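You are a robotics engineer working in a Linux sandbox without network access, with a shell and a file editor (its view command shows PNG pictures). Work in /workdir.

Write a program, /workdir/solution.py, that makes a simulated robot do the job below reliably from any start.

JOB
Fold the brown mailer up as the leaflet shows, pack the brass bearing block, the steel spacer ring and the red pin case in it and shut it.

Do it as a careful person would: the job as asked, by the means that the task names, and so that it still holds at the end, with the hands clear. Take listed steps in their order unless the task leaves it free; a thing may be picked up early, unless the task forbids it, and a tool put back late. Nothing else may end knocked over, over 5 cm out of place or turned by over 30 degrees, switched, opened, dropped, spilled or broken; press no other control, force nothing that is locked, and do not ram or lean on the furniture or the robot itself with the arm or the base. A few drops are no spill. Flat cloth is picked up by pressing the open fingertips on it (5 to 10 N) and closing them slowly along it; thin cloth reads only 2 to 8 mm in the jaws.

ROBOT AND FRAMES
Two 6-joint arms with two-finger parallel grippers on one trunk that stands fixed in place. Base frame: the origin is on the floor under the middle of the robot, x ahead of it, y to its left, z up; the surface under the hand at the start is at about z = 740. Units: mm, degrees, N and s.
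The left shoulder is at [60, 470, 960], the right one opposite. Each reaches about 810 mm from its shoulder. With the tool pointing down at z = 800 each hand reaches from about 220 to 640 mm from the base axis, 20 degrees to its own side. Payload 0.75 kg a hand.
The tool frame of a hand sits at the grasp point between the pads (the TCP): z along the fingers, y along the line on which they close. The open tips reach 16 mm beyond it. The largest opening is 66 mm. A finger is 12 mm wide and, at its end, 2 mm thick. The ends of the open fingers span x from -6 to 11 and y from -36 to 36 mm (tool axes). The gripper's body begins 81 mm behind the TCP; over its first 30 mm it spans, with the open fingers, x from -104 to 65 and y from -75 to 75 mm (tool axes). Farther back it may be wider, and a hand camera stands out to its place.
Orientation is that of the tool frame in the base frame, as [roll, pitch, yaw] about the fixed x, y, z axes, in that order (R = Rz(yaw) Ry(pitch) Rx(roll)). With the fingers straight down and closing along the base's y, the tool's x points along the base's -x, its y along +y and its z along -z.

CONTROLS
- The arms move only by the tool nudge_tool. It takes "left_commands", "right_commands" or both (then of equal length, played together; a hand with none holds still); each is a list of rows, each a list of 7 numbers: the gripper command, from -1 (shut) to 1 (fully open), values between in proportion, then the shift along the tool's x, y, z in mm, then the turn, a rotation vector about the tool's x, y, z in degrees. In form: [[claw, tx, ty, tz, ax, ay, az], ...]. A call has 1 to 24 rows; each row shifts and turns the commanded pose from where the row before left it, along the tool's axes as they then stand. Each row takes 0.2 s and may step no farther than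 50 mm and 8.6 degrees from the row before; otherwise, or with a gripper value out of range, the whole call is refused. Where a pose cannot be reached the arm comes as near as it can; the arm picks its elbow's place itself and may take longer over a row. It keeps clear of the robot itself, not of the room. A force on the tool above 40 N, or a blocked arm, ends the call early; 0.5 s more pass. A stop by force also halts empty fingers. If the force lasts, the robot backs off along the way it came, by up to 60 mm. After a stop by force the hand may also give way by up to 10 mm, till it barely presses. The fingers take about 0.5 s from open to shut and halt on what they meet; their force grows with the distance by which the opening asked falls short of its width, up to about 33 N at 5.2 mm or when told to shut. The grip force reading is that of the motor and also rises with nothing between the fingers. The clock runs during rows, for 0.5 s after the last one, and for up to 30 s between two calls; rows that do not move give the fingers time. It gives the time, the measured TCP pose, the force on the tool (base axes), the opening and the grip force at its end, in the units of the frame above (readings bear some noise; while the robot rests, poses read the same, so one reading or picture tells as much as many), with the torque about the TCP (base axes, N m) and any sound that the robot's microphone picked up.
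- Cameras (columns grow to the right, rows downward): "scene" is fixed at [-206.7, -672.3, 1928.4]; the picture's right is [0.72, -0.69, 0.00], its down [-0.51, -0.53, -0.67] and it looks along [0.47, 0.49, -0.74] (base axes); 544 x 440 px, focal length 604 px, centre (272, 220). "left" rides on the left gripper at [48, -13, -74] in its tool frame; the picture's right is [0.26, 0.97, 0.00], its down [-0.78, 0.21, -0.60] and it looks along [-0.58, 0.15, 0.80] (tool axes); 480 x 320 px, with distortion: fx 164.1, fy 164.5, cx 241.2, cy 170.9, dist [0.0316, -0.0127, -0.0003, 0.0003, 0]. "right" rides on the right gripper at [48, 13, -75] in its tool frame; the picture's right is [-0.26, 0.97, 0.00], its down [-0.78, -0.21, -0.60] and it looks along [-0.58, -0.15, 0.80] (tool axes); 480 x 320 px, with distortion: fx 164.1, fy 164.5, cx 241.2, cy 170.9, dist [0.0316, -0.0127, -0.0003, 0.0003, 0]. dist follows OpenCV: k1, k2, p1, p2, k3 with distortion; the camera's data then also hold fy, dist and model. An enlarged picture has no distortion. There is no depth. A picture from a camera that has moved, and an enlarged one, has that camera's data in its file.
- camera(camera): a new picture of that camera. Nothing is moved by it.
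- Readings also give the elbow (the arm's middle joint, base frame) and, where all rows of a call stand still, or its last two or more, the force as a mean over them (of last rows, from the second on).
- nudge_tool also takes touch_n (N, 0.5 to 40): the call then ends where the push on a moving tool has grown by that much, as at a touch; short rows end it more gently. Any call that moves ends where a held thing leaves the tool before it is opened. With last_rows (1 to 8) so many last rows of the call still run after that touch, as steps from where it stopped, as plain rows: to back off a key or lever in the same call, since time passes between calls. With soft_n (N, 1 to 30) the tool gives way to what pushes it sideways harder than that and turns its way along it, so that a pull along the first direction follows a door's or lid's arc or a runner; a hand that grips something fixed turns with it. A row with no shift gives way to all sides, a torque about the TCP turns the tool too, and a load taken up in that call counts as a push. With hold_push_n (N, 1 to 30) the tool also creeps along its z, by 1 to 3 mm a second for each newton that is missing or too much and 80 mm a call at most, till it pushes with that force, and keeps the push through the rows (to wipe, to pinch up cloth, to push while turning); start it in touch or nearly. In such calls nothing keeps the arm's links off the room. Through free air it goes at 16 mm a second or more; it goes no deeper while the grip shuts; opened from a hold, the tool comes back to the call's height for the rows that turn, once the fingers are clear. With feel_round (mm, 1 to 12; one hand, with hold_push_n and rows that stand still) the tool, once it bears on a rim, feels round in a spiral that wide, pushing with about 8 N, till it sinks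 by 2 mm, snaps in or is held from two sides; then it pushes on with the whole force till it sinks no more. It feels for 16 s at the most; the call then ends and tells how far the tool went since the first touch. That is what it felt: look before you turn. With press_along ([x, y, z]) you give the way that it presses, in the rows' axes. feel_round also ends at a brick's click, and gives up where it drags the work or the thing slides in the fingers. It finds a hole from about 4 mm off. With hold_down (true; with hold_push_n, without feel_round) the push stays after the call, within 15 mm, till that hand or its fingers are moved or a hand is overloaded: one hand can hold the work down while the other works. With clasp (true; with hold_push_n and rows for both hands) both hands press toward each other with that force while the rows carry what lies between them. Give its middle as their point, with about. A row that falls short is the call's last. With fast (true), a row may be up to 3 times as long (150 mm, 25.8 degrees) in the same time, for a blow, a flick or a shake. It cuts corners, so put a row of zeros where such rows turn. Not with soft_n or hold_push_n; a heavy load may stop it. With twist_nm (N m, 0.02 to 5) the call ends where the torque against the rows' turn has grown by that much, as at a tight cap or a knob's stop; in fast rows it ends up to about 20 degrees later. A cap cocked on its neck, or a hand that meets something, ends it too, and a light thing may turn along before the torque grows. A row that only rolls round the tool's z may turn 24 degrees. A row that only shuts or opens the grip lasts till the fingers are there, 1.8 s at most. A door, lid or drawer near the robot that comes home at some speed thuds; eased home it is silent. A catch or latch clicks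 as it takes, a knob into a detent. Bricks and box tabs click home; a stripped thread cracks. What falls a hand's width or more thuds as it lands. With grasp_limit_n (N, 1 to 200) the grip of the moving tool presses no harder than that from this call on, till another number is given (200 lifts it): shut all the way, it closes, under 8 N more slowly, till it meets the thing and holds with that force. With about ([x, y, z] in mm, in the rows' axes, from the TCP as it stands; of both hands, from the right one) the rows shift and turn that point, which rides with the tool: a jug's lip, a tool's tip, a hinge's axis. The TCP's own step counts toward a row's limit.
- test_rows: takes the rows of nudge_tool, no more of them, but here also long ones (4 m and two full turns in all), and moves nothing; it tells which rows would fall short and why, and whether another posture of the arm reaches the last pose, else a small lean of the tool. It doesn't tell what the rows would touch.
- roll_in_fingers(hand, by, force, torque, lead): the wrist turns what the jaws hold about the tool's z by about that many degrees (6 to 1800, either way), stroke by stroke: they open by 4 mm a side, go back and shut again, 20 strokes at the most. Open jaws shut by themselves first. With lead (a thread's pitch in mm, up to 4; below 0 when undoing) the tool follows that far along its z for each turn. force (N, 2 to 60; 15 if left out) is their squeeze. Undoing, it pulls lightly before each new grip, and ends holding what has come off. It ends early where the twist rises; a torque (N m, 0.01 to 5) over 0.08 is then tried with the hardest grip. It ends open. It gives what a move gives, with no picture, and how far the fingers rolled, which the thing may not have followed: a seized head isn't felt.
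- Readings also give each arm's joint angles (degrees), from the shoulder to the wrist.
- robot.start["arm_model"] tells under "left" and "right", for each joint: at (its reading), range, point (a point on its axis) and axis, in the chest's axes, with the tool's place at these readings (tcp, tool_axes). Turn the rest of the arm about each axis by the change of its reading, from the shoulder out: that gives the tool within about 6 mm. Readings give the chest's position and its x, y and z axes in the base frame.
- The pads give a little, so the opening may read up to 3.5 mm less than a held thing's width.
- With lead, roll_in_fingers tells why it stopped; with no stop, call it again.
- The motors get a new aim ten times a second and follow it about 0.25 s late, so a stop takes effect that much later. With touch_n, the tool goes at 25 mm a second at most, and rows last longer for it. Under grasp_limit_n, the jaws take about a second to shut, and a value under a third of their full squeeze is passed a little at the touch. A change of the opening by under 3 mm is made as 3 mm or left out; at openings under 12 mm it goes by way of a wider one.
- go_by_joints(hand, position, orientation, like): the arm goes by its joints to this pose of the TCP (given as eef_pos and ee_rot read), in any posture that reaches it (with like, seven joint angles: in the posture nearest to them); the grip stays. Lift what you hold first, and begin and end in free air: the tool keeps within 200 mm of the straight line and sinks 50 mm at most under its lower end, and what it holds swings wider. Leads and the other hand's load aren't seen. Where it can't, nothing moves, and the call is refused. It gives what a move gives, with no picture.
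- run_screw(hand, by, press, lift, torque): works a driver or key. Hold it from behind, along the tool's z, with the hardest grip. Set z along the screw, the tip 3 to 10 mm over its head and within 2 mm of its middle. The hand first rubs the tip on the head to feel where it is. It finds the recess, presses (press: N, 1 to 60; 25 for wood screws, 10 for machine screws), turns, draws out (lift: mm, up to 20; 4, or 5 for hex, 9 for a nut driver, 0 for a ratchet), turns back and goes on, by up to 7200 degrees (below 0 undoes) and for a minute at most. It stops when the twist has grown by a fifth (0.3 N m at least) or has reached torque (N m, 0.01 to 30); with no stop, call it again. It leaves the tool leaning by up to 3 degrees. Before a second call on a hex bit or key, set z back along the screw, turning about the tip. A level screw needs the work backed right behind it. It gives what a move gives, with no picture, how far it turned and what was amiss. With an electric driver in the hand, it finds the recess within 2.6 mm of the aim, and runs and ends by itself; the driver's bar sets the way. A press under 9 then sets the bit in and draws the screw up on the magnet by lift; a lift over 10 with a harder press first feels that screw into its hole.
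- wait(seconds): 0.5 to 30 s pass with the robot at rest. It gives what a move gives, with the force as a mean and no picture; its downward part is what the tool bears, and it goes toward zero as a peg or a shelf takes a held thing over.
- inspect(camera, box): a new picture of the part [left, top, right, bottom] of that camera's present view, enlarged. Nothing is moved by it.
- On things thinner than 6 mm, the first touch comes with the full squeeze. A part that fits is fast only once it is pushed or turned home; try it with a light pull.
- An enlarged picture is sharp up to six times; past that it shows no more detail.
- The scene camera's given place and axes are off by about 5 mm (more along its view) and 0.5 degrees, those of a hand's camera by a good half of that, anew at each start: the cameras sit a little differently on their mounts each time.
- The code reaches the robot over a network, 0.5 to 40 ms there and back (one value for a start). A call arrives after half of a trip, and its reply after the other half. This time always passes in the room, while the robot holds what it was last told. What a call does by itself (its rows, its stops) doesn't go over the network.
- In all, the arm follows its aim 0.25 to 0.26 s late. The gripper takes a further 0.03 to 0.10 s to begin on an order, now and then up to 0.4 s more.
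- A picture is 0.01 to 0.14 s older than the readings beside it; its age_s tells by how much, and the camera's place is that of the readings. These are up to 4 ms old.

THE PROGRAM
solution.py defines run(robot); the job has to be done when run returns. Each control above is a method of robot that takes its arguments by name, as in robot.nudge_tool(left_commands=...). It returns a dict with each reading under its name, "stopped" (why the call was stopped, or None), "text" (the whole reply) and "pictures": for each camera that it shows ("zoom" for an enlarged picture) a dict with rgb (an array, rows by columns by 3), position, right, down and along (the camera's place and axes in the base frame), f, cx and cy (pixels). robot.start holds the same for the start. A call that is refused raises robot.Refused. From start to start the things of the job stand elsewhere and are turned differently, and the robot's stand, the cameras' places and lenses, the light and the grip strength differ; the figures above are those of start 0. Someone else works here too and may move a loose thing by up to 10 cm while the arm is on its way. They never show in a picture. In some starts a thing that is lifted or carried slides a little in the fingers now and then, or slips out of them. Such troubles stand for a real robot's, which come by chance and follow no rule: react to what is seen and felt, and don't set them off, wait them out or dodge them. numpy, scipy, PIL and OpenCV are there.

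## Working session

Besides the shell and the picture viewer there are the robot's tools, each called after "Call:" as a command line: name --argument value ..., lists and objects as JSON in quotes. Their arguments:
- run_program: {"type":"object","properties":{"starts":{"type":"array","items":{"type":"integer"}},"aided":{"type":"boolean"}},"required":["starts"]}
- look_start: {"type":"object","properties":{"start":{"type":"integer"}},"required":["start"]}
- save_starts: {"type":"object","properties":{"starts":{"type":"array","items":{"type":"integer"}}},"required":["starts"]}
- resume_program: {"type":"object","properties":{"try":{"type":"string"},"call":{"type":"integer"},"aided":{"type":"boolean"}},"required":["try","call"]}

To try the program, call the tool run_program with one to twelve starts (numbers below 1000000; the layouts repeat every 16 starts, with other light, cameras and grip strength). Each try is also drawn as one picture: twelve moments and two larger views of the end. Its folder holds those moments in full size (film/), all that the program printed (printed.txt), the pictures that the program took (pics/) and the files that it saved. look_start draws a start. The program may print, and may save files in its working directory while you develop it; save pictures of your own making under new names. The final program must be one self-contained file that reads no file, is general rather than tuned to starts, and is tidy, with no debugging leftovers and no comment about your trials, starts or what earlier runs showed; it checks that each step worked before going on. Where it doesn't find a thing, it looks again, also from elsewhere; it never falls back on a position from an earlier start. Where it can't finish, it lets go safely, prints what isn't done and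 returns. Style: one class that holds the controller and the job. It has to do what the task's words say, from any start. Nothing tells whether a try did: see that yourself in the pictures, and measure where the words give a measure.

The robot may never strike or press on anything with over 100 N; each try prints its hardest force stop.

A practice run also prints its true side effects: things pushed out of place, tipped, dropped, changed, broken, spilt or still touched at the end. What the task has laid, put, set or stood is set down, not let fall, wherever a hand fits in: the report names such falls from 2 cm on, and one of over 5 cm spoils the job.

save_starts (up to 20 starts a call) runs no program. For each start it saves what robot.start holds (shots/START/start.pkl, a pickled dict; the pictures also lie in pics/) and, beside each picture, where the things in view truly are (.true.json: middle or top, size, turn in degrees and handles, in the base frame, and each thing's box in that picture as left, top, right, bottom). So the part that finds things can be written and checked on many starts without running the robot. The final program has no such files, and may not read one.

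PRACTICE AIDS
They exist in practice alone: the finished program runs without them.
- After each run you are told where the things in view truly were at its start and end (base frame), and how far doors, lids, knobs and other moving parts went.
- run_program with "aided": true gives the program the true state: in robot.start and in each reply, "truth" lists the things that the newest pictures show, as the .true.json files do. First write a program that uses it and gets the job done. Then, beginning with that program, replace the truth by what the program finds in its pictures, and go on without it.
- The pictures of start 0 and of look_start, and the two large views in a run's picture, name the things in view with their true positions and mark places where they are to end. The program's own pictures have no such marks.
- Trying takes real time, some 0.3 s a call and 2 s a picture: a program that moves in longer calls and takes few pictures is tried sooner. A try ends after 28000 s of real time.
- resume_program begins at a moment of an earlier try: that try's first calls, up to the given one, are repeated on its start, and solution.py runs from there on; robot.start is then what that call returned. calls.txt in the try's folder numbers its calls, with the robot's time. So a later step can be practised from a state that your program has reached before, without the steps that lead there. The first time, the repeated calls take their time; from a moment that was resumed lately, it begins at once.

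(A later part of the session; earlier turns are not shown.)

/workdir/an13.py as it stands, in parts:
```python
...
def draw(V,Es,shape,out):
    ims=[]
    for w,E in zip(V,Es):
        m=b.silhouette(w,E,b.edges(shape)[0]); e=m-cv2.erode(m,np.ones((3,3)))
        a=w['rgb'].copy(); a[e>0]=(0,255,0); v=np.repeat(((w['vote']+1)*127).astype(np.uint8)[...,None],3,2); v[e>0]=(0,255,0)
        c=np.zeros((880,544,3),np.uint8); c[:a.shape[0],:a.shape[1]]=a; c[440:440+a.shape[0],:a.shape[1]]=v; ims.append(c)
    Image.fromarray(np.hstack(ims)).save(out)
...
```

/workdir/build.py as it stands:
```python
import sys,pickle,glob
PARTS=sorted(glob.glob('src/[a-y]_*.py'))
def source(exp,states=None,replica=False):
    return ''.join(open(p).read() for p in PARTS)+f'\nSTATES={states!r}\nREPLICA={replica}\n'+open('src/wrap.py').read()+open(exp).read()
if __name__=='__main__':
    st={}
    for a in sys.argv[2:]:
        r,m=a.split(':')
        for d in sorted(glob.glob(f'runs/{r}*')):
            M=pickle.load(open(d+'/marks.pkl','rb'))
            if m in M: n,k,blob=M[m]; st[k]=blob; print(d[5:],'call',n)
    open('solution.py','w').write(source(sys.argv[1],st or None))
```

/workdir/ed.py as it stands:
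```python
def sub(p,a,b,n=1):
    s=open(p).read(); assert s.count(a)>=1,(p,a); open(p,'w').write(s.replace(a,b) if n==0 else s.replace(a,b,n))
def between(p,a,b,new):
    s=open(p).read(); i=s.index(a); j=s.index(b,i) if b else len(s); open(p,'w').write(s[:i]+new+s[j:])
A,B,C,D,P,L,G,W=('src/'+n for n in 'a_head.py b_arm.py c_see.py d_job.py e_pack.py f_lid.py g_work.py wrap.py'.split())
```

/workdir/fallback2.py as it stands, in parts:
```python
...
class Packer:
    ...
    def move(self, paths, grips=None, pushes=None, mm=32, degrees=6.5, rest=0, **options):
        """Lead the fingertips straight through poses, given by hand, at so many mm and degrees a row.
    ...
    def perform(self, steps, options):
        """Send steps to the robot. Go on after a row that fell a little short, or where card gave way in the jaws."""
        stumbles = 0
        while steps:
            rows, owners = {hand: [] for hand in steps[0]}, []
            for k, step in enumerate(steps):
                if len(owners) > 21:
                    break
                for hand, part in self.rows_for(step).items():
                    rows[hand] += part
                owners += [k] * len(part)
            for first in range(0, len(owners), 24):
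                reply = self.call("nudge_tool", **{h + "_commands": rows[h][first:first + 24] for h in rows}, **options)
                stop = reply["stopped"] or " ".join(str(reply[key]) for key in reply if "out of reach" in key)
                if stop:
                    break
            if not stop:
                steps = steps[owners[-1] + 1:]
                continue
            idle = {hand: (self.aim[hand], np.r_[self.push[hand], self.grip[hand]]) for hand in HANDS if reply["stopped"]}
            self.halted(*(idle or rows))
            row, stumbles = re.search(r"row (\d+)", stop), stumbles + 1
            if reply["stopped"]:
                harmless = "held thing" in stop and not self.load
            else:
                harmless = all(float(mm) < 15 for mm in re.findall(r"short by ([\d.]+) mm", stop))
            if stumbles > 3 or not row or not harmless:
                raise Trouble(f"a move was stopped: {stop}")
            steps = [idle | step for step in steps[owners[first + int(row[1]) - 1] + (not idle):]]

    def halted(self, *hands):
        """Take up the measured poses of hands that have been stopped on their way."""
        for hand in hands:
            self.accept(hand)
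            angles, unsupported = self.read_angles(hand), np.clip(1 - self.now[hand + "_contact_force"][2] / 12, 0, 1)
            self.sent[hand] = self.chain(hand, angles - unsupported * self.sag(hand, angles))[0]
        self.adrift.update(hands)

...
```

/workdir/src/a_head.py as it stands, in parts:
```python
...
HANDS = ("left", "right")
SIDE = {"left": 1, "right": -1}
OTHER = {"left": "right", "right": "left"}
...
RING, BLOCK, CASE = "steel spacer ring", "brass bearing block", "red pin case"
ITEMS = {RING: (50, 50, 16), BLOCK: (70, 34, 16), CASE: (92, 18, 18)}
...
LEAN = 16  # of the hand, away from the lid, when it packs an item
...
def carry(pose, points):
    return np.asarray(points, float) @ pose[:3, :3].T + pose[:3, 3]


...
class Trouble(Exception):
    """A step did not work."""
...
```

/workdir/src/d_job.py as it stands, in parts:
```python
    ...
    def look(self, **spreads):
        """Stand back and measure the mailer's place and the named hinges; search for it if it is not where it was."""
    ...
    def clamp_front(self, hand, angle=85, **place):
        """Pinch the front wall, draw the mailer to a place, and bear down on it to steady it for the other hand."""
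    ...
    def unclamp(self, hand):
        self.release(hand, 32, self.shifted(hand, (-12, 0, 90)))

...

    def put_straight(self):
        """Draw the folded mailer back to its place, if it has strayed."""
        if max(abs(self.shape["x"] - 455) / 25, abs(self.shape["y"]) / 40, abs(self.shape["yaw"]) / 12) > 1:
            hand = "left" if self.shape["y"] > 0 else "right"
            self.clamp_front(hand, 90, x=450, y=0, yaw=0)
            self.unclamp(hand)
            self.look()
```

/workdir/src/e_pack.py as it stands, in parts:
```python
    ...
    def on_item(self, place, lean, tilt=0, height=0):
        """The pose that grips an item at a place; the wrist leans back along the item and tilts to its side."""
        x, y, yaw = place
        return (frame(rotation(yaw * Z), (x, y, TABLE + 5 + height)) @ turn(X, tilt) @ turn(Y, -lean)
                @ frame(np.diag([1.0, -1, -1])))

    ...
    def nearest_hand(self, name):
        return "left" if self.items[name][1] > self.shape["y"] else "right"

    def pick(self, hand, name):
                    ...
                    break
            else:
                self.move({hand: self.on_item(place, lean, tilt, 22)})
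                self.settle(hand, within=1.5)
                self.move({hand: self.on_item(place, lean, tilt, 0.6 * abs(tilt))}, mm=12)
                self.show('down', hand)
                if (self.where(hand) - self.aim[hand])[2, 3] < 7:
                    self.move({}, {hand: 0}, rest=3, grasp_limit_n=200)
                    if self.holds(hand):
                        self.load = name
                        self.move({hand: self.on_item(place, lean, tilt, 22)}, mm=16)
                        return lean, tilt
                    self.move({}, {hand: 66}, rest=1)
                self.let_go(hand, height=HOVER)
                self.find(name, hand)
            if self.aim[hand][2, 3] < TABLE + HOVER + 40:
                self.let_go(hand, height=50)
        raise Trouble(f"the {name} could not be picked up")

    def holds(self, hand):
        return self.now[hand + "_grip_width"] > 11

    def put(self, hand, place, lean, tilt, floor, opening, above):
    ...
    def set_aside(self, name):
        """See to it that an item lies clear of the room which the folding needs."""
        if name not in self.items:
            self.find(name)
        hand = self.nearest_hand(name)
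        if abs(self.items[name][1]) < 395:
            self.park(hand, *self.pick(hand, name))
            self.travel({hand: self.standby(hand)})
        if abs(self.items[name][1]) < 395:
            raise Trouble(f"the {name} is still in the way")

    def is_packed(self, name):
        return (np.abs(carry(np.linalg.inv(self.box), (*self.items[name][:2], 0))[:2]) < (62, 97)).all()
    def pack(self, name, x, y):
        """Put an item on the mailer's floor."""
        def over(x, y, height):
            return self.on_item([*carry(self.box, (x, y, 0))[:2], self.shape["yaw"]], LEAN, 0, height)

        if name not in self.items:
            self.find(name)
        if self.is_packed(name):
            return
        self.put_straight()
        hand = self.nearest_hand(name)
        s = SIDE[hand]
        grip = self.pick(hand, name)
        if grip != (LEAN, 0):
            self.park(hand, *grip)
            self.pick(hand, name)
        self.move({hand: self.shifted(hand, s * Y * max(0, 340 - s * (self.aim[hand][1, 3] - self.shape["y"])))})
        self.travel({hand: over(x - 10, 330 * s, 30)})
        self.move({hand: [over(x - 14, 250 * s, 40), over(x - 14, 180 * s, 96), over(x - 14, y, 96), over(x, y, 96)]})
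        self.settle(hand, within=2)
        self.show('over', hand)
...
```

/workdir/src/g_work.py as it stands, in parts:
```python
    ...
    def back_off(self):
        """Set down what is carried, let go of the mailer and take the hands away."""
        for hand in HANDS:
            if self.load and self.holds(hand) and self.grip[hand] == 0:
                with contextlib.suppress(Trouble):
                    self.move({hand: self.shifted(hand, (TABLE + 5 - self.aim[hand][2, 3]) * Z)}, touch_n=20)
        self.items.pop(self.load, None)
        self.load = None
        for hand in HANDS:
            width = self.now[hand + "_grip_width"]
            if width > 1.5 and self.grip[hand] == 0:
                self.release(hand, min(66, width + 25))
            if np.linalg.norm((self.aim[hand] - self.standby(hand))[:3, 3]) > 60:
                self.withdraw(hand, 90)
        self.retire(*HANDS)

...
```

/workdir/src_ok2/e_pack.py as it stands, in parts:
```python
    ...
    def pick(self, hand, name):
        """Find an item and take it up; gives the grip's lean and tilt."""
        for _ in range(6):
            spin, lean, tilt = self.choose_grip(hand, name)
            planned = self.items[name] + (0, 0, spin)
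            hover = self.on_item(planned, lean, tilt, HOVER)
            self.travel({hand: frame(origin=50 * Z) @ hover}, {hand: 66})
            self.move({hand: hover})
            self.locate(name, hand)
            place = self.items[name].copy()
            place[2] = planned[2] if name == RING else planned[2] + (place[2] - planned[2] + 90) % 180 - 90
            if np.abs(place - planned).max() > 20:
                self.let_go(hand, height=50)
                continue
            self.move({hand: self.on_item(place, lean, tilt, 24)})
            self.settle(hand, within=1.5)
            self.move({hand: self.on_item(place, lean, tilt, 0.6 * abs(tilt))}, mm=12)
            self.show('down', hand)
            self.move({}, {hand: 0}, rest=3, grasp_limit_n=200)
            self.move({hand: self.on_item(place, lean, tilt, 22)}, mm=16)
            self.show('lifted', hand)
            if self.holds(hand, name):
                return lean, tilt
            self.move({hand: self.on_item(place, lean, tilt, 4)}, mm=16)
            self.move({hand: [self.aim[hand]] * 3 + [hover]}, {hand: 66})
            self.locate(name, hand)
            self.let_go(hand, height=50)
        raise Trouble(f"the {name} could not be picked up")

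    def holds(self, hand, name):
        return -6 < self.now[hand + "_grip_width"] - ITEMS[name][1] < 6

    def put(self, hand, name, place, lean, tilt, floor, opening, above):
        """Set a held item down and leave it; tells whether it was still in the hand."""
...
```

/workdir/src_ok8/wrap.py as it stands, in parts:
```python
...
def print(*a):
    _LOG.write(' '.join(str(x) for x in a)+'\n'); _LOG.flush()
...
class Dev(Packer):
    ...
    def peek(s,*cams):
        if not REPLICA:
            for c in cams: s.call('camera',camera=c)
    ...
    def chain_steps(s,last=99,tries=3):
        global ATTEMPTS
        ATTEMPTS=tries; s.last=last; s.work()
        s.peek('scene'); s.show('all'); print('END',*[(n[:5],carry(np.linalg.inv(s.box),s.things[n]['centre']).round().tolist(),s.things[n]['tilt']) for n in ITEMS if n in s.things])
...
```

```bash
cd /workdir && for d in runs/068_*; do echo == $d; cut -c1-200 $d/log.txt | grep -v END; done
```

```text
== runs/068_start12
search scene {'x': np.float64(296.0), 'y': np.float64(24.0), 'yaw': 24.0} 288.0 14.0 26.0
search left None 288.0 14.0 26.0
search right None 288.0 14.0 26.0
search left {'x': np.float64(284.0), 'y': np.float64(8.0), 'yaw': 28.0} 288.0 14.0 26.0
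 17 fit 0.00 x 296(+8) y 18(+4) yaw 25(-1)
Traceback (most recent call last):
  File "solution.py", line 1654, in run
    try: experiment(b)
         ~~~~~~~~~~^^^
  File "solution.py", line 1664, in experiment
    b.chain_steps(0)
    ~~~~~~~~~~~~~^^^
  File "solution.py", line 1642, in chain_steps
    ATTEMPTS=tries; s.last=last; s.work()
                                 ~~~~~~^^
  File "solution.py", line 1527, in work
    self.mark(number)
    ~~~~~~~~~^^^^^^^^
  File "solution.py", line 1601, in mark
    s.marks[name]=(s.n,(round(s.now['time'],1),)+tuple(float(v) for v in np.round(s.now['left_eef_pos'])),pickle.dumps(d)); pickle.dump(s.marks,open('marks.pkl','wb')); print('MARK',name,s.n,'t',s.now
                                                                                                          ~~~~~~~~~~~~^^^
AttributeError: Can't get local object 'experiment.<locals>.sb'

time 34.9
== runs/068_start3
search scene {'x': np.float64(300.0), 'y': np.float64(-76.0), 'yaw': 8.0} 302.0 -67.0 6.0
search left None 302.0 -67.0 6.0
search right {'x': np.float64(312.0), 'y': np.float64(-52.0), 'yaw': 8.0} 302.0 -67.0 6.0
 14 fit 0.01 x 300(-2) y -74(-7) yaw 6(+0)
Traceback (most recent call last):
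  File "solution.py", line 1654, in run
    try: experiment(b)
         ~~~~~~~~~~^^^
  File "solution.py", line 1664, in experiment
    b.chain_steps(0)
    ~~~~~~~~~~~~~^^^
  File "solution.py", line 1642, in chain_steps
    ATTEMPTS=tries; s.last=last; s.work()
                                 ~~~~~~^^
  File "solution.py", line 1527, in work
    self.mark(number)
    ~~~~~~~~~^^^^^^^^
  File "solution.py", line 1601, in mark
    s.marks[name]=(s.n,(round(s.now['time'],1),)+tuple(float(v) for v in np.round(s.now['left_eef_pos'])),pickle.dumps(d)); pickle.dump(s.marks,open('marks.pkl','wb')); print('MARK',name,s.n,'t',s.now
                                                                                                          ~~~~~~~~~~~~^^^
AttributeError: Can't get local object 'experiment.<locals>.sb'

time 29.4
== runs/068_start8
search scene {'x': np.float64(280.0), 'y': np.float64(108.0), 'yaw': -36.0} 288.0 120.0 -34.0
search left None 288.0 120.0 -34.0
search right None 288.0 120.0 -34.0
search left {'x': np.float64(272.0), 'y': np.float64(112.0), 'yaw': -32.0} 288.0 120.0 -34.0
 17 fit 0.00 x 279(-9) y 106(-14) yaw -34(-0)
Traceback (most recent call last):
  File "solution.py", line 1654, in run
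    try: experiment(b)
         ~~~~~~~~~~^^^
  File "solution.py", line 1664, in experiment
    b.chain_steps(0)
    ~~~~~~~~~~~~~^^^
  File "solution.py", line 1642, in chain_steps
    ATTEMPTS=tries; s.last=last; s.work()
                                 ~~~~~~^^
  File "solution.py", line 1527, in work
    self.mark(number)
    ~~~~~~~~~^^^^^^^^
  File "solution.py", line 1601, in mark
    s.marks[name]=(s.n,(round(s.now['time'],1),)+tuple(float(v) for v in np.round(s.now['left_eef_pos'])),pickle.dumps(d)); pickle.dump(s.marks,open('marks.pkl','wb')); print('MARK',name,s.n,'t',s.now
                                                                                                          ~~~~~~~~~~~~^^^
AttributeError: Can't get local object 'experiment.<locals>.sb'

time 34.9
```

```bash
cd /workdir && cat > dev/r2.py <<'EOF'
DROP={RING:(0,20),CASE:(0,140),BLOCK:(0,-103)}
_put=Dev.put
def put(b,hand,place,lean,tilt,floor,opening,above):
    n=b.load
    if floor and n in DROP:
        x,y=DROP.pop(n)
        b.move({hand:b.on_item([*carry(b.box,(x-14,y,0))[:2],b.shape['yaw']],LEAN,0,96)})
        b.move({},{hand:66},rest=3); b.grip[hand]=0; b.move({},{hand:0},rest=2)
        b.peek('scene'); t=b.things[n]; print('DROPPED',n,carry(np.linalg.inv(b.box),t['centre']).round(),t['tilt'],t['yaw'])
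        b.halted(*HANDS)
        raise Trouble('dropped')
    _put(b,hand,place,lean,tilt,floor,opening,above)
Dev.put=put
def experiment(b): b.chain_steps(14)
EOF
python3 build.py dev/r2.py 063_start7:11
```

```text
063_start7 call 407
```

Call:
resume_program --try "063_start7" --call 407 --aided true

```text
start 7: the program ran to its end; ended at 856 s after 223 calls; force stops 0; side effects: sample block was dropped, not set down; sample ring was dropped, not set down; brass bearing block was let fall 9 cm into its place; steel spacer ring was let fall 9 cm into its place; picture: runs/069_start7/film.png
truly, at the start (base frame, mm): brown mailer middle [273.0, -67.0, 741.0], turned -94.0 degrees; brass bearing block middle [398.0, -409.0, 748.0], turned -21.0 degrees; brown mailer inside top [277.0, -67.0, 743.0], turned -94.0 degrees; steel spacer ring middle [375.0, 348.0, 748.0], turned 83.0 degrees; red pin case middle [524.0, 370.0, 749.0], turned -155.0 degrees; brown mailer left inner wall middle [287.0, 157.0, 741.0], turned to 0.0 degrees (shut 90.0, open 0.0); brown mailer left wall top middle [285.0, 118.0, 741.0], turned to 0.0 degrees (shut 90.0, open 0.0); brown mailer left outer wall middle [282.0, 78.0, 741.0], turned to 0.0 degrees (shut 90.0, open 0.0); brown mailer left back ear middle [383.0, 61.0, 741.0], turned to 0.0 degrees (shut 90.0, open 0.0); brown mailer back wall middle [376.0, -73.0, 741.0], turned to -0.0 degrees (shut 90.0, open 0.0); brown mailer front wall middle [170.0, -60.0, 741.0], turned to 0.0 degrees (shut 90.0, open 0.0); brown mailer left front ear middle [180.0, 75.0, 741.0], turned to -0.0 degrees (shut 90.0, open 0.0); brown mailer right outer wall middle [263.0, -211.0, 741.0], turned to -0.0 degrees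 (shut 90.0, open 0.0); brown mailer right back ear middle [365.0, -208.0, 741.0], turned to 0.0 degrees (shut 90.0, open 0.0); brown mailer left lid wing middle [485.0, 44.0, 741.0], turned to 0.0 degrees (shut 90.0, open 0.0); brown mailer right front ear middle [162.0, -195.0, 741.0], turned to -0.0 degrees (shut 90.0, open 0.0)
truly, at the end (base frame, mm): brown mailer middle [454.0, -11.0, 741.0], turned -92.0 degrees; brass bearing block middle [435.0, -60.0, 751.0], turned -2.0 degrees; brown mailer inside top [458.0, -11.0, 743.0], turned -92.0 degrees; steel spacer ring middle [440.0, 6.0, 751.0], turned 160.0 degrees; red pin case middle [461.0, 51.0, 752.0], turned -1.0 degrees; brown mailer right lid wing middle [517.0, -138.0, 880.0], turned to 0.8 degrees (shut 90.0, open 0.0); brown mailer left lid wing middle [521.0, 111.0, 880.0], turned to 9.6 degrees (shut 90.0, open 0.0); brown mailer right wall top middle [451.0, -116.0, 814.0], turned to 93.1 degrees (shut 90.0, open 0.0); brown mailer left wall top middle [458.0, 94.0, 815.0], turned to 84.7 degrees (shut 90.0, open 0.0); brown mailer right outer wall middle [451.0, -120.0, 778.0], turned to 89.6 degrees (shut 90.0, open 0.0); brown mailer left outer wall middle [458.0, 97.0, 778.0], turned to 89.6 degrees (shut 90.0, open 0.0); brown mailer right inner wall middle [451.0, -112.0, 778.0], turned to 86.4 degrees (shut 90.0, open 0.0); brown mailer left inner wall middle [458.0, 90.0, 779.0], turned to 94.7 degrees (shut 90.0, open 0.0); brown mailer tuck flap middle [521.0, -13.0, 977.0], turned to 0.6 degrees (shut 90.0, open 0.0); brown mailer lid middle [521.0, -13.0, 879.0], turned to 0.4 degrees (shut 90.0, open 0.0); brown mailer back wall middle [521.0, -13.0, 778.0], turned to 89.6 degrees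 (shut 90.0, open 0.0)
truly, parts that move: brown mailer left inner wall turns from 90 (shut) to 0 (open) degrees: 0 at the start, 0 to 110.6 on the way, 94.7 at the end; brown mailer left wall top turns from 90 (shut) to 0 (open) degrees: 0 at the start, 0 to 97.8 on the way, 84.7 at the end; brown mailer left outer wall turns from 90 (shut) to 0 (open) degrees: 0 at the start, 0 to 90.4 on the way, 89.6 at the end; brown mailer left back ear turns from 90 (shut) to 0 (open) degrees: 0 at the start, -9 to 134.4 on the way, 89.6 at the end; brown mailer back wall turns from 90 (shut) to 0 (open) degrees: -0 at the start, -0.3 to 140.4 on the way, 89.6 at the end; brown mailer front wall turns from 90 (shut) to 0 (open) degrees: 0 at the start, 0 to 142.9 on the way, 90.4 at the end; brown mailer left front ear turns from 90 (shut) to 0 (open) degrees: -0 at the start, -17.7 to 136.9 on the way, 89.6 at the end; brown mailer right outer wall turns from 90 (shut) to 0 (open) degrees: -0 at the start, -0 to 90.4 on the way, 89.6 at the end
```

```bash
cd /workdir && cut -c1-190 runs/069_start7/log.txt
```

```text
420 down      l[-76 431  2] e[-2.2 -0.2 -2.6] f[0 -1 3] g66 box(4,-1,-1) 
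429 over      l[-23  8 101] e[-0.7 0.7 0. ] f[-10 15 -1] g49 box(4,-1,-1) 
DROPPED steel spacer ring [-8. 18. 11.] 0 163.0
Could not pack the steel spacer ring: dropped
TROUBLE 12 @ ['pack:1342', 'put:1668']
434 all       l[-14 22 103] e[0. 0. 0.] f[0 1 -3] g0 r[-2 -280 204] e[0. 0. 0.] f[3 0 0] g66 box(4,-1,-1) F90 B89 lfe90 lbe90 lw10 lO90 lT88 lI91 rfe90 rbe90 rO90 rT94 rI86
447 fit 0.00 x 453(-4) y 4(+1) yaw -0(+1) F 92(+2) B 88(-1) lid 2(+1) lw 10(+1)
MARK 12 455 t 666.5
468 down      l[96 435  4] e[0.6 0.6 -0.6] f[-7 0 3] g66 box(4,-1,-1) 
476 over      l[6 53 101] e[0.7 -0.8 0. ] f[11 -14 -4] g17 box(4,-1,-1) 
   NOTE 478 heard thud
DROPPED red pin case [-12. 137.   9.] 0 -1.0
Could not pack the red pin case: dropped
TROUBLE 13 @ ['pack:1342', 'put:1668']
481 all       l[-13 140 103] e[0. 0. 0.] f[8 -8 -3] g0 r[-1 -278 200] e[0. 0. 0.] f[-2 -1 0] g66 box(4,-1,-1) F90 B89 lfe90 lbe90 lw10 lO90 lT88 lI91 rfe90 rbe90 rO90 rT94 rI86
494 fit 0.00 x 453(-4) y 4(+1) yaw -0(+1) F 92(+3) B 88(-1) lid 2(+1) lw 11(+1)
511 down      l[-14 141  7] e[1.4 1.6 2. ] f[2 -2 4] g66 box(4,4,-1) lT87 lI93
   MOVED 512 steel [446.0, 27.0, 751.0] [445.0, 41.0, 751.0] 162.0 0
   MOVED 514 steel [443.0, 47.0, 760.0] [448.0, 243.0, 764.0] 163.0 2
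   MOVED 515 steel [448.0, 243.0, 764.0] [453.0, 233.0, 771.0] 163.0 3
   MOVED 516 steel [453.0, 233.0, 771.0] [463.0, -44.0, 835.0] 163.0 3
518 over      l[4 55 100] e[-0.9 1.1 -1.3] f[11 -15 -6] g26 box(23,-62,-1) tilt3 
   MOVED 519 steel [464.0, -44.0, 840.0] [463.0, -42.0, 759.0] 163.0 3
520 set       l[3 57 6] e[-1.7 2.9 -0.6] f[-5 8 4] g26 box(22,-61,-1) 
   MOVED 522 steel [463.0, -41.0, 751.0] [464.0, -38.0, 822.0] 163.0 8
   MOVED 522 red p [460.0, 63.0, 749.0] [460.0, 64.0, 835.0] -1.0 9
   MOVED 523 steel [464.0, -38.0, 822.0] [468.0, -38.0, 751.0] 161.0 0
   MOVED 523 red p [460.0, 64.0, 835.0] [463.0, 155.0, 749.0] -4.0 90
   NOTE 523 heard thud
   spot 524 red p True [457.8 155.5  -2. ] [463.0, 155.0, 749.0] -4.0 90
Could not pack the red pin case: the red pin case is not in the mailer
TROUBLE 13 @ ['pack:1350']
529 all       l[-3 279 199] e[0.6 -0.9 -1.3] f[1 -1 3] g66 r[-2 -281 203] e[-0.4 -1.1 3. ] f[2 -1 -1] g66 box(29,-63,-2) F90 B90 lfe90 lbe90 lw10 lO90 lT85 lI94 rfe90 rbe90 rO90 rT93 rI86
539 fit 0.06 x 479(-3) y -57(+2) yaw -2(+0) F 92(+2) B 88(-1) lid 3(+2) lw 10(+1)
   MOVED 546 steel [468.0, -38.0, 751.0] [441.0, 15.0, 751.0] 162.0 0
547 clamp     r[-65 -55 53] e[1.3 -2.7 -2.6] f[3 2 14] g2 box(6,-4,-1) 
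555 fit 0.00 x 452(-4) y -3(+1) yaw -1(+0)
   spot 559 red p True [459.2 156.8  -4. ] [463.0, 155.0, 749.0] -4.0 90
   spot 562 red p True [458.5 157.5  -4. ] [463.0, 155.0, 749.0] -4.0 90
567 down      l[5 160  7] e[1.2 -1.  2.1] f[-4 4 4] g66 box(5,-11,-0) 
572 over      l[4 54 100] e[-0.6 -0.4 -1.3] f[-11 10  0] g17 box(5,-11,-0) 
574 set       l[4 56 8] e[-0.7 1.7 1.3] f[-6 6 7] g17 box(5,-11,-0) 
   spot 578 red p True [456.8  52.5   0. ] [461.0, 51.0, 752.0] -1.0 90
MARK 13 583 t 817.9
595 down      r[-48 -408  4] e[-0.8 -1. -0.7] f[2 0 5] g66 box(2,-7,-1) 
603 over      r[4 -44 103] e[-0.7 1.  1.7] f[-1 -1 -8] g34 box(2,-7,-1) 
DROPPED brass bearing block [-16. -57.  11.] 180 -2.0
Could not pack the brass bearing block: dropped
TROUBLE 14 @ ['pack:1342', 'put:1668']
608 all       l[-7 280 196] e[0. 0. 0.] f[1 0 1] g66 r[-12 -102 103] e[0. 0. 0.] f[8 9 -3] g0 box(2,-7,-1) F90 B90 lfe90 lbe90 lw10 lO90 lT85 lI95 rfe90 rbe90 rO90 rT93 rI86
621 fit 0.00 x 451(-3) y -10(+1) yaw -2(+0) F 92(+2) B 88(-1) lid 2(+1) lw 11(+2)
   spot 628 brass True [440.5 -61.5  -4. ] [435.0, -60.0, 751.0] -2.0 180
MARK 14 629 t 856.1
The mailer is folded, packed and shut.
630 all       box(3,-1,-0) F90 B90 lfe90 lbe90 lw10 lO90 lT85 lI95 rfe90 rbe90 rO90 rT93 rI86
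END ('steel', [-11.0, 16.0, 11.0], 0) ('brass', [-15.0, -50.0, 11.0], 180) ('red p', [8.0, 62.0, 12.0], 90)
time 856.1
```

```bash
cd /workdir && grep -l "held thing" runs/*/log.txt runs/*/printed.txt 2>/dev/null; for f in $(grep -l "held thing" runs/05*/log.txt runs/06*/log.txt); do echo == $f; grep -B2 -A4 "STOPPED.*held thing" $f | cut -c1-170; done; echo; sed -n 26,60p runs/067_start205/calls.txt | tr '\n' ';' | sed 's/nudge_tool/n/g'; echo; sed -n 22,50p runs/067_start208/calls.txt | tr '\n' ';'| sed 's/nudge_tool/n/g'; echo; sed -n 465,510p runs/067_start208/calls.txt | tr '\n' ';'| sed 's/nudge_tool/n/g'
```

```text
runs/009_start14/log.txt
runs/036_start0/log.txt
runs/037_start0/log.txt
runs/049_start54/log.txt
runs/049_start56/log.txt
runs/056_start5/log.txt
runs/056_start9/log.txt
runs/057_start1/log.txt
runs/057_start11/log.txt
runs/057_start13/log.txt
runs/057_start15/log.txt
runs/057_start2/log.txt
runs/057_start7/log.txt
runs/057_start8/log.txt
runs/058_start20/log.txt
runs/058_start5/log.txt
runs/059_start36/log.txt
runs/059_start44/log.txt
runs/059_start5/log.txt
runs/067_start205/printed.txt
runs/067_start208/printed.txt
== runs/056_start5/log.txt
MARK 13 491 t 750.4
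504 down      r[ 3 -439  3] e[-1.7 1.3 -2.1] f[0 -1 4] g66 box(-6,-0,-0) 
STOPPED stopped in row 2 (right hand): the held thing left the tool; the commanded pose is now the measured one
Could not pack the brass bearing block: a move was stopped: stopped in row 2 (right hand): the held thing left the tool; the commanded pose is now the measured one
TROUBLE 14 @ ['pack:1238', 'pick:1183', 'move:306']
507 all       l[-1 281 197] e[-1.3 1.4 -2.8] f[-1 0 -1] g66 r[ 4 -439  25] e[0. 0. 0.] f[0 1 0] g0 box(-6,-0,-0) F90 B89 lfe90 lbe90 lw9 lO90 lT86 lI94 rfe90 rbe90 rO90 r
519 fit 0.00 x 450(+1) y 6(+1) yaw 1(+0) F 92(+3) B 89(-1) lid 1(+1) lw 11(+2)
== runs/056_start9/log.txt
MARK 1 47 t 54.6
 57 down      r[229 -283  6] e[1.5 -0.7 1. ] f[-6 -3 2] g66 box(-7,-1,-1) 
STOPPED stopped in row 5 (right hand): the held thing left the tool; the commanded pose is now the measured one
Could not set the brass bearing block aside: a move was stopped: stopped in row 5 (right hand): the held thing left the tool; the commanded pose is now the measured one
TROUBLE 2 @ ['set_aside:1221', 'park:1212', 'travel:250']
 61 all       l[42 287 201] e[-0.7 -2.3 0.8] f[1 -1 0] g66 r[259 -347  35] e[0. 0. 0.] f[0 1 0] g0 box(-7,-1,-1) 
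 73 fit 0.00 x 246(+7) y 14(+0) yaw -8(+1) F 2(+2~4) B 0(+0) lid -0(-0)
== runs/057_start1/log.txt
421 closed    r[-6 -92 74] e[2.5 1.8 6.2] f[-6 -10  3] g32 box(2,-0,-1) lT83 rT75 rI8
423 half      r[-3 -93 61] e[6.2 3.2 12.4] f[-4 -12 10] g29 box(2,-0,-1) rT100 rI22
STOPPED stopped in row 5 (right hand): the held thing left the tool; the commanded pose is now the measured one
426 rolled    r[-9 -98 42] e[1.5 7.9 12.7] f[-7 -9 1] g28 box(3,-1,-1) rT98 rI60
428 squeezed  r[-6 -97 45] e[3.7 11. 17.6] f[-7 -10  5] g21 box(5,2,-1) rT87 rI78
430 back      r[-4 -101  42] e[5.7 3.3 15.2] f[6 7 -2] g9 box(6,3,0) rT69 rI111
   NOTE 431 heard click, click
--
MARK 14 553 t 824.1
560 pinch     l[72 71 276] e[1.2 -1.3 33.3] f[-11  5  1] g1 box(1,-1,-1) 
STOPPED stopped in row 6 (left hand): the held thing left the tool; the commanded pose is now the measured one
563 bent      l[34 69 209] e[1.6 -2.7 16.4] f[-8 4 4] g0 box(3,-2,-2) lid-3 tk1 lw-2
573 fit 0.02 x 467(-2) y -1(+2) yaw -1(+0) lid -3(-1) tk 8(+7~2)
Could not bend the tuck: the tuck panel stands at 8 degrees
TROUBLE 15 @ ['bend_tuck:1292', 'require:747']
== runs/057_start11/log.txt
331 closed    l[-4 92 75] e[4.8 -1.6 6.4] f[-4 7 5] g32 box(-4,0,-1) F87 lT66 lI21
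333 half      l[-3 91 61] e[6.9 -4.5 12.7] f[-6 13 11] g29 box(-3,-2,-1) lT99 lI23
STOPPED stopped in row 4 (left hand): the held thing left the tool; the commanded pose is now the measured one
336 rolled    l[-3 94 48] e[7.4 -12.3 19.1] f[3 -4 4] g26 box(-1,-4,-2) lid4 lI56
338 squeezed  l[-4 95 49] e[6.4 -12.9 21.6] f[-6 8 6] g21 box(0,-3,-1) lI63
340 back      l[-2 98 50] e[7.6 -6.1 23.3] f[4 -6 4] g12 box(0,-3,-1) lT74 lI98
342 sheared   l[-3 98 48] e[6.9 -14.6 21.3] f[-5 7 13] g18 box(0,-4,-1) lT72 lI100
== runs/057_start13/log.txt
413 closed    r[-4 -94 74] e[4.2 -0.  5.6] f[-9 -13  6] g33 box(-2,1,-0) lT82 lI98 rT80 rI8
415 half      r[-1 -94 63] e[8.6 1.5 14.2] f[-7 -14 11] g29 box(-2,1,1) rT100 rI20
STOPPED stopped in row 5 (right hand): the held thing left the tool; the commanded pose is now the measured one
418 rolled    r[-11 -100  36] e[0.2 6.2 6.8] f[0 1 0] g28 box(-2,-0,-0) rI61
420 squeezed  r[-3 -101  45] e[7.4 7.5 17.8] f[-4 -4 7] g11 box(4,6,1) tilt2 rT72 rI108
422 back      r[-5 -102  39] e[4.8 2.3 11.8] f[8 9 -5] g9 box(2,4,1) 
   NOTE 423 heard click, click
== runs/057_start15/log.txt
402 closed    r[-7 -92 71] e[1.6 1.4 3.1] f[-8 -13  6] g33 box(3,-0,-0) lT84 rT82 rI8
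404 half      r[-2 -93 61] e[7.5 3.1 12.2] f[-7 -15 11] g29 box(4,-0,1) rT100 rI23
STOPPED stopped in row 5 (right hand): the held thing left the tool; the commanded pose is now the measured one
407 rolled    r[-11 -99 36] e[0.3 7.7 6.4] f[4 7 1] g27 box(4,-0,1) rI61
409 squeezed  r[-5 -99 43] e[5.2 8.8 16.2] f[-8 -10  6] g10 box(10,6,1) tilt2 lI97 rT71 rI110
411 back      r[-7 -101  38] e[3.2 3.2 11.2] f[7 9 -3] g9 box(7,3,1) rT62 rI118
   NOTE 412 heard click, click
--
MARK 14 536 t 811.5
543 pinch     l[71 69 276] e[3. -3. 33.6] f[-12  5  2] g1 box(3,-1,0) 
STOPPED stopped in row 11 (left hand): the held thing left the tool; the commanded pose is now the measured one
546 bent      l[33 70 206] e[2.3 -1.8 14.8] f[-7 4 3] g0 box(4,-0,-1) tk-0 lw-1
556 fit 0.14 x 466(-3) y 4(+1) yaw -2(-1) lid -1(+1) tk 29(+29~7)
Could not bend the tuck: the tuck panel stands at 29 degrees
TROUBLE 15 @ ['bend_tuck:1292', 'require:747']
== runs/057_start2/log.txt
395 fit 0.03 x 453(+3) y 9(+2) yaw 1(+0) B 86(-1) F 76(-13)
403 closed    r[-5 -93 72] e[3.4 1. 3.4] f[-7 -13  5] g33 box(-3,-2,-0) lid0 lT82 rT85 rI8
STOPPED stopped in row 5 (right hand): the held thing left the tool; the commanded pose is now the measured one
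406 half      r[-1 -92 59] e[8.3 4. 10.5] f[8 1 2] g27 box(-2,1,-0) rT100 rI31
408 rolled    r[-5 -96 48] e[5.9 10.5 18.6] f[-6 -6 4] g26 box(-3,-0,-0) rI56
410 squeezed  r[-3 -96 48] e[7. 11.8 21. ] f[-7 -10  8] g19 box(-1,2,-0) rT83 rI84
412 back      r[-2 -100  46] e[7.7 4.3 18.8] f[7 9 0] g9 box(-0,3,-0) rT65 rI115
--
MARK 14 542 t 838.5
549 pinch     l[71 70 275] e[3.4 -2.2 32. ] f[-8 3 3] g2 box(-4,-2,-0) 
STOPPED stopped in row 11 (left hand): the held thing left the tool; the commanded pose is now the measured one
552 bent      l[35 71 208] e[3.8 -1.3 16.3] f[-9 5 4] g0 box(-3,-4,-1) 
562 fit 0.04 x 469(+3) y -0(+3) yaw -1(+0) lid 3(+2) tk 2(+2)
Could not bend the tuck: the tuck panel stands at 2 degrees
TROUBLE 15 @ ['bend_tuck:1292', 'require:747']
== runs/057_start7/log.txt
406 closed    r[-6 -93 73] e[2.9 0.7 5. ] f[-8 -12  4] g33 box(1,0,-1) lT82 lI98 rT77 rI8
408 half      r[-2 -94 61] e[7.5 2.3 12.8] f[-10 -17 12] g30 box(2,0,-1) rT100 rI16
STOPPED stopped in row 5 (right hand): the held thing left the tool; the commanded pose is now the measured one
411 rolled    r[-8 -101  38] e[2.5 5.3 8.2] f[2 5 0] g26 box(2,-1,-1) rI61
413 squeezed  r[-5 -99 44] e[4.7 9. 16.6] f[-10 -11  6] g19 box(5,2,-1) rT78 rI91
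415 back      r[-5 -101  40] e[5.3 3.1 12.6] f[9 10 -5] g9 box(5,3,-1) rT65 rI115
   NOTE 416 heard click, click
--
MARK 14 540 t 802.1
547 pinch     l[74 69 277] e[3.7 -3.3 34. ] f[-12  5  3] g2 box(3,-1,-1) 
STOPPED stopped in row 11 (left hand): the held thing left the tool; the commanded pose is now the measured one
550 bent      l[35 70 209] e[2.8 -1.8 17.2] f[-7 3 4] g0 box(4,-2,-1) tk0
560 fit 0.16 x 469(-4) y -2(+1) yaw -0(+1) lid 3(+2) tk 50(+50~10)
MARK 15 561 t 831.4
567 pinch     l[62 141 161] e[2. -1.8 -0.3] f[-5 3 1] g2 box(5,-1,-2) 
== runs/057_start8/log.txt
307 lid       r[56 -79 152] e[2.4 0.5 4. ] f[8 3 4] g2 box(-7,-7,-1) lid5 lbe90 lI33
309 closed    l[-4 91 73] e[4.2 -2.6 5.2] f[-8 13 7] g34 box(-7,-7,-1) F86 lT59
STOPPED stopped in row 5 (left hand): the held thing left the tool; the commanded pose is now the measured one
312 half      l[1 90 60] e[10.3 -5.4 11.6] f[9 -2 2] g27 box(-4,-11,-0) B90 lT98
314 rolled    l[-8 94 47] e[2.8 -12.5 17.6] f[-5 7 4] g27 box(-5,-10,-1) lI58
316 squeezed  l[-7 94 46] e[3.3 -13.7 19.4] f[-7 7 6] g20 box(-3,-11,-0) lT90 lI73
318 back      l[-4 98 47] e[5.7 -6.2 20.4] f[4 -6 3] g9 box(-2,-11,-1) lid3 lT69 lI111
== runs/058_start20/log.txt
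MARK 11 412 t 645.9
424 down      l[107 436  6] e[1.4 0.8 1.1] f[-7 0 4] g66 box(-1,3,0) 
STOPPED stopped in row 2 (left hand): the held thing left the tool; the commanded pose is now the measured one
Could not pack the steel spacer ring: a move was stopped: stopped in row 2 (left hand): the held thing left the tool; the commanded pose is now the measured one
TROUBLE 12 @ ['pack:1268', 'pick:1213', 'move:285']
427 all       l[111 436 34] e[0. 0. 0.] f[2 1 -1] g0 r[-6 -280 204] e[0. 0. 0.] f[1 0 1] g66 box(-1,3,0) F90 B89 lfe90 lbe90 lw10 lO90 lT87 lI92 rfe90 rbe90 rO90 rT95 rI8
STOPPED stopped in row 1 (left hand): the held thing left the tool; the commanded pose is now the measured one
441 fit 0.01 x 454(+1) y 3(-3) yaw 1(-0) F 92(+2) B 89(-0) lid 1(+0) lw 12(+2)
451 down      l[106 435  3] e[-1.1 -0.7 -1.5] f[0 -1 3] g66 box(-1,3,0) 
   MOVED 455 red p [428.0, 399.0, 749.0] [408.0, 400.0, 749.0] 160.0 0
460 over      l[-22  3 103] e[-0.1 -3.6 2. ] f[-7 11 0] g49 box(-1,3,0) 
== runs/058_start5/log.txt
MARK 1 48 t 53.8
 58 down      r[342 -265  3] e[-3.2 -0.6 -1.6] f[-4 -1 3] g66 box(-2,0,-0) 
STOPPED stopped in row 5 (right hand): the held thing left the tool; the commanded pose is now the measured one
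Could not set the brass bearing block aside: a move was stopped: stopped in row 5 (right hand): the held thing left the tool; the commanded pose is now the measured one
TROUBLE 2 @ ['set_aside:1251', 'park:1242', 'travel:250']
 62 all       l[-36 279 202] e[0. 0. 0.] f[0 -1 1] g66 r[279 -376  36] e[0. 0. 0.] f[-1 0 0] g0 box(-2,0,-0) 
 75 fit 0.00 x 301(+1) y 20(-0) yaw -13(+0) F 0(+0) B 0(+0) lid -0(-0)
== runs/059_start36/log.txt
412 flat      r[-8 -111  79] e[0.5 0.3 0.2] f[-6 -7 1] g66 box(1,3,-0) rO61 rT40
419 fit 0.02 x 452(-1) y 6(-3) yaw 0(+0) B 88(+1) F 93(+3)
STOPPED stopped in row 10 (right hand): the held thing left the tool; the commanded pose is now the measured one
STOPPED stopped in row 5 (right hand): the held thing left the tool; the commanded pose is now the measured one
429 rolled    r[4 -91 78] e[15.3 15.3 48.7] f[-3 0 29] g27 box(8,6,2) rfe90 rbe89 rO88 rT62 rI-27
STOPPED stopped in row 4 (right hand): the force on the tool passed its limit at 40 N (the readings are from after the stop); the commanded pose is now the me
Could not fold the right side wall: a move was stopped: stopped in row 4 (right hand): the force on the tool passed its limit at 40 N (the readings are from after the sto
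TROUBLE 10 @ ['fold_side:1118', 'close_side:1080', 'move:285']
== runs/059_start44/log.txt
MARK 2 79 t 98.4
 88 down      l[356 141  5] e[-0.3 -0.9 0.2] f[1 -1 3] g66 box(-0,0,0) 
STOPPED stopped in row 1 (left hand): the held thing left the tool; the commanded pose is now the measured one
Could not set the red pin case aside: a move was stopped: stopped in row 1 (left hand): the held thing left the tool; the commanded pose is now the measured one
TROUBLE 3 @ ['set_aside:1255', 'park:1246', 'travel:250']
 92 all       l[354 142 27] e[0. 0. 0.] f[0 -1 0] g0 r[-82 -268 204] e[0. 0. 0.] f[1 1 0] g66 box(-0,0,0) 
105 fit 0.00 x 288(+0) y 14(-0) yaw 26(-0) F 1(+1) B 1(+1) lid -2(-2)
== runs/059_start5/log.txt
MARK 1 49 t 54.1
 59 down      r[348 -263  8] e[2.4 1.4 2.6] f[-4 -1 4] g66 box(-1,-0,-0) 
STOPPED stopped in row 1 (right hand): the held thing left the tool; the commanded pose is now the measured one
Could not set the brass bearing block aside: a move was stopped: stopped in row 1 (right hand): the held thing left the tool; the commanded pose is now the measured one
TROUBLE 2 @ ['set_aside:1255', 'park:1246', 'travel:250']
 63 all       l[-35 278 201] e[0. 0. 0.] f[0 1 1] g66 r[347 -264  34] e[0. 0. 0.] f[-6 -2 1] g0 box(-1,-0,-0) 
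 76 fit 0.00 x 301(+1) y 20(-0) yaw -13(+0) F 1(+1) B -0(-0) lid 0(+0)

26 28.7 s n;27 29.7 s n;28 29.7 s camera;29 30.4 s n;30 31.4 s n;31 31.4 s camera;32 32.1 s n;33 32.8 s n;34 33.5 s n;35 34.3 s n;36 35.2 s n;37 36.7 s n;38 37.7 s n;39 39.5 s n;40 40.2 s n;41 41.3 s n;42 43.3 s n;43 44.2 s n;44 45.1 s n;45 45.1 s camera;46 46.3 s n;47 51.3 s n;48 53.4 s n;49 58.7 s n;50 62.6 s n;51 63.7 s n;52 64.7 s n;53 64.7 s camera;54 65.5 s n;55 66.4 s n;56 66.4 s camera;57 67.2 s n;58 67.9 s n;59 68.7 s n;60 69.4 s n;
22 18.2 s camera;23 18.2 s camera;24 25.7 s n;25 27.9 s n;26 28.8 s n;27 29.7 s n;28 29.7 s camera;29 30.6 s n;30 31.5 s n;31 31.5 s camera;32 32.3 s n;33 33.0 s n;34 34.0 s n;35 35.7 s n;36 36.7 s n;37 39.1 s n;38 39.8 s n;39 40.9 s n;40 42.1 s n;41 43.0 s n;42 44.0 s n;43 44.0 s camera;44 45.2 s n;45 50.2 s n;46 52.3 s n;47 57.4 s n;48 60.1 s n;49 61.1 s n;50 62.0 s n;
465 748.5 s n;466 753.6 s n;467 756.0 s n;468 757.0 s n;469 757.9 s n;470 757.9 s camera;471 758.7 s n;472 759.7 s n;473 759.7 s camera;474 760.5 s n;475 761.2 s n;476 762.1 s n;477 763.0 s n;478 764.6 s n;479 765.5 s n;480 766.4 s n;481 768.0 s n;482 769.5 s n;483 770.3 s go_by_joints;484 774.3 s go_by_joints;485 775.9 s n;486 776.6 s n;487 777.3 s n;488 778.5 s n;489 779.2 s n;490 779.3 s inspect;491 779.3 s camera;492 779.4 s camera;493 784.7 s n;494 787.3 s n;495 788.2 s n;496 789.1 s n;497 789.2 s camera;498 790.0 s n;499 790.9 s n;500 790.9 s camera;501 791.8 s n;502 792.7 s n;503 794.4 s n;504 795.4 s n;505 796.1 s n;506 801.1 s n;507 805.9 s n;508 808.8 s n;509 810.2 s n;510 811.3 s n;
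```

```bash
cd /workdir && cat > /tmp/e1.py <<'EOF'
from ed import *
between(D,'''    def put_straight(self):''',None,'''    def draw(self, hand, y):
        """Draw the folded mailer sideways by its front wall."""
        self.clamp_front(hand, 90, x=450, y=y, yaw=0)
        self.unclamp(hand)
        self.look()

    def put_straight(self):
        """Draw the folded mailer back to its place, if it has strayed."""
        if max(abs(self.shape["x"] - 455) / 25, abs(self.shape["y"]) / 40, abs(self.shape["yaw"]) / 12) > 1:
            self.draw("left" if self.shape["y"] > 0 else "right", 0)
''')
sub(P,'''        self.put_straight()
        hand = self.nearest_hand(name)
        s = SIDE[hand]
''','''        hand = self.nearest_hand(name)
        s = SIDE[hand]
        room = s * self.items[name][1] - 240
        if room < 0:  # the item lies too near the mailer for the hand
            self.draw(OTHER[hand], s * max(room, -120))
            self.set_aside(name)
        self.put_straight()
''')
sub(P,'''                    if self.holds(hand):
                        self.load = name''','''                    if self.holds(hand, name):
                        self.load = name''')
sub(P,'''    def holds(self, hand):
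        return self.now[hand + "_grip_width"] > 11
''','''    def holds(self, hand, name):
        """Whether the jaws have shut on an item, and on nothing besides."""
        return 11 < self.now[hand + "_grip_width"] < ITEMS[name][1] + 5
''')
sub(G,"self.holds(hand) and","self.holds(hand, self.load) and")
EOF
PYTHONPATH=. python3 /tmp/e1.py && grep -h " over " runs/05[89]*/log.txt runs/063*/log.txt | grep -o " g[0-9]*" | sort | uniq -c; sed -i 's/^DROP=.*/DROP={RING:(0,165),CASE:(0,140),BLOCK:(0,-150)}/' dev/r2.py && python3 build.py dev/r2.py 063_start7:11
```

```text
      5  g16
     15  g17
     20  g34
     18  g49
      2  g50
063_start7 call 407
```

Call:
resume_program --try "063_start7" --call 407 --aided true

```text
start 7: the program ran to its end; ended at 1115 s after 379 calls; force stops 0; side effects: none; picture: runs/070_start7/film.png
truly, at the start (base frame, mm): brown mailer middle [273.0, -67.0, 741.0], turned -94.0 degrees; brass bearing block middle [398.0, -409.0, 748.0], turned -21.0 degrees; brown mailer inside top [277.0, -67.0, 743.0], turned -94.0 degrees; steel spacer ring middle [375.0, 348.0, 748.0], turned 83.0 degrees; red pin case middle [524.0, 370.0, 749.0], turned -155.0 degrees; brown mailer left inner wall middle [287.0, 157.0, 741.0], turned to 0.0 degrees (shut 90.0, open 0.0); brown mailer left wall top middle [285.0, 118.0, 741.0], turned to 0.0 degrees (shut 90.0, open 0.0); brown mailer left outer wall middle [282.0, 78.0, 741.0], turned to 0.0 degrees (shut 90.0, open 0.0); brown mailer left back ear middle [383.0, 61.0, 741.0], turned to 0.0 degrees (shut 90.0, open 0.0); brown mailer back wall middle [376.0, -73.0, 741.0], turned to -0.0 degrees (shut 90.0, open 0.0); brown mailer front wall middle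 [170.0, -60.0, 741.0], turned to 0.0 degrees (shut 90.0, open 0.0); brown mailer left front ear middle [180.0, 75.0, 741.0], turned to -0.0 degrees (shut 90.0, open 0.0); brown mailer right outer wall middle [263.0, -211.0, 741.0], turned to -0.0 degrees (shut 90.0, open 0.0); brown mailer right back ear middle [365.0, -208.0, 741.0], turned to 0.0 degrees (shut 90.0, open 0.0); brown mailer left lid wing middle [485.0, 44.0, 741.0], turned to 0.0 degrees (shut 90.0, open 0.0); brown mailer right front ear middle [162.0, -195.0, 741.0], turned to -0.0 degrees (shut 90.0, open 0.0)
truly, at the end (base frame, mm): brown mailer middle [454.0, 5.0, 741.0], turned -90.0 degrees; brass bearing block middle [460.0, -42.0, 751.0], turned -179.0 degrees; brown mailer inside top [458.0, 5.0, 743.0], turned -90.0 degrees; steel spacer ring middle [438.0, 11.0, 751.0], turned -116.0 degrees; red pin case middle [462.0, 55.0, 752.0], turned 179.0 degrees; brown mailer left lid wing middle [517.0, 129.0, 880.0], turned to 9.5 degrees (shut 90.0, open 0.0); brown mailer right lid wing middle [520.0, -120.0, 880.0], turned to 0.8 degrees (shut 90.0, open 0.0); brown mailer left wall top middle [454.0, 110.0, 815.0], turned to 87.8 degrees (shut 90.0, open 0.0); brown mailer right wall top middle [454.0, -100.0, 814.0], turned to 92.8 degrees (shut 90.0, open 0.0); brown mailer left outer wall middle [454.0, 113.0, 778.0], turned to 89.6 degrees (shut 90.0, open 0.0); brown mailer right outer wall middle [454.0, -104.0, 778.0], turned to 89.6 degrees (shut 90.0, open 0.0); brown mailer left inner wall middle [454.0, 106.0, 779.0], turned to 91.6 degrees (shut 90.0, open 0.0); brown mailer right inner wall middle [454.0, -97.0, 778.0], turned to 86.7 degrees (shut 90.0, open 0.0); brown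 mailer tuck flap middle [521.0, 5.0, 977.0], turned to 0.6 degrees (shut 90.0, open 0.0); brown mailer lid middle [521.0, 5.0, 879.0], turned to 0.0 degrees (shut 90.0, open 0.0); brown mailer front wall middle [387.0, 5.0, 778.0], turned to 89.8 degrees (shut 90.0, open 0.0)
truly, parts that move: brown mailer left inner wall turns from 90 (shut) to 0 (open) degrees: 0 at the start, 0 to 91.6 on the way, 91.6 at the end; brown mailer left wall top turns from 90 (shut) to 0 (open) degrees: 0 at the start, 0 to 88.4 on the way, 87.8 at the end; brown mailer left outer wall turns from 90 (shut) to 0 (open) degrees: 0 at the start, 0 to 89.6 on the way, 89.6 at the end; brown mailer left back ear turns from 90 (shut) to 0 (open) degrees: 0 at the start, 0 to 89.6 on the way, 89.6 at the end; brown mailer back wall turns from 90 (shut) to 0 (open) degrees: -0 at the start, -0 to 89.7 on the way, 89.7 at the end; brown mailer front wall turns from 90 (shut) to 0 (open) degrees: 0 at the start, 0 to 90.4 on the way, 89.8 at the end; brown mailer left front ear turns from 90 (shut) to 0 (open) degrees: -0 at the start, -0 to 89.6 on the way, 89.6 at the end; brown mailer right outer wall turns from 90 (shut) to 0 (open) degrees: -0 at the start, -0 to 89.6 on the way, 89.6 at the end
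```

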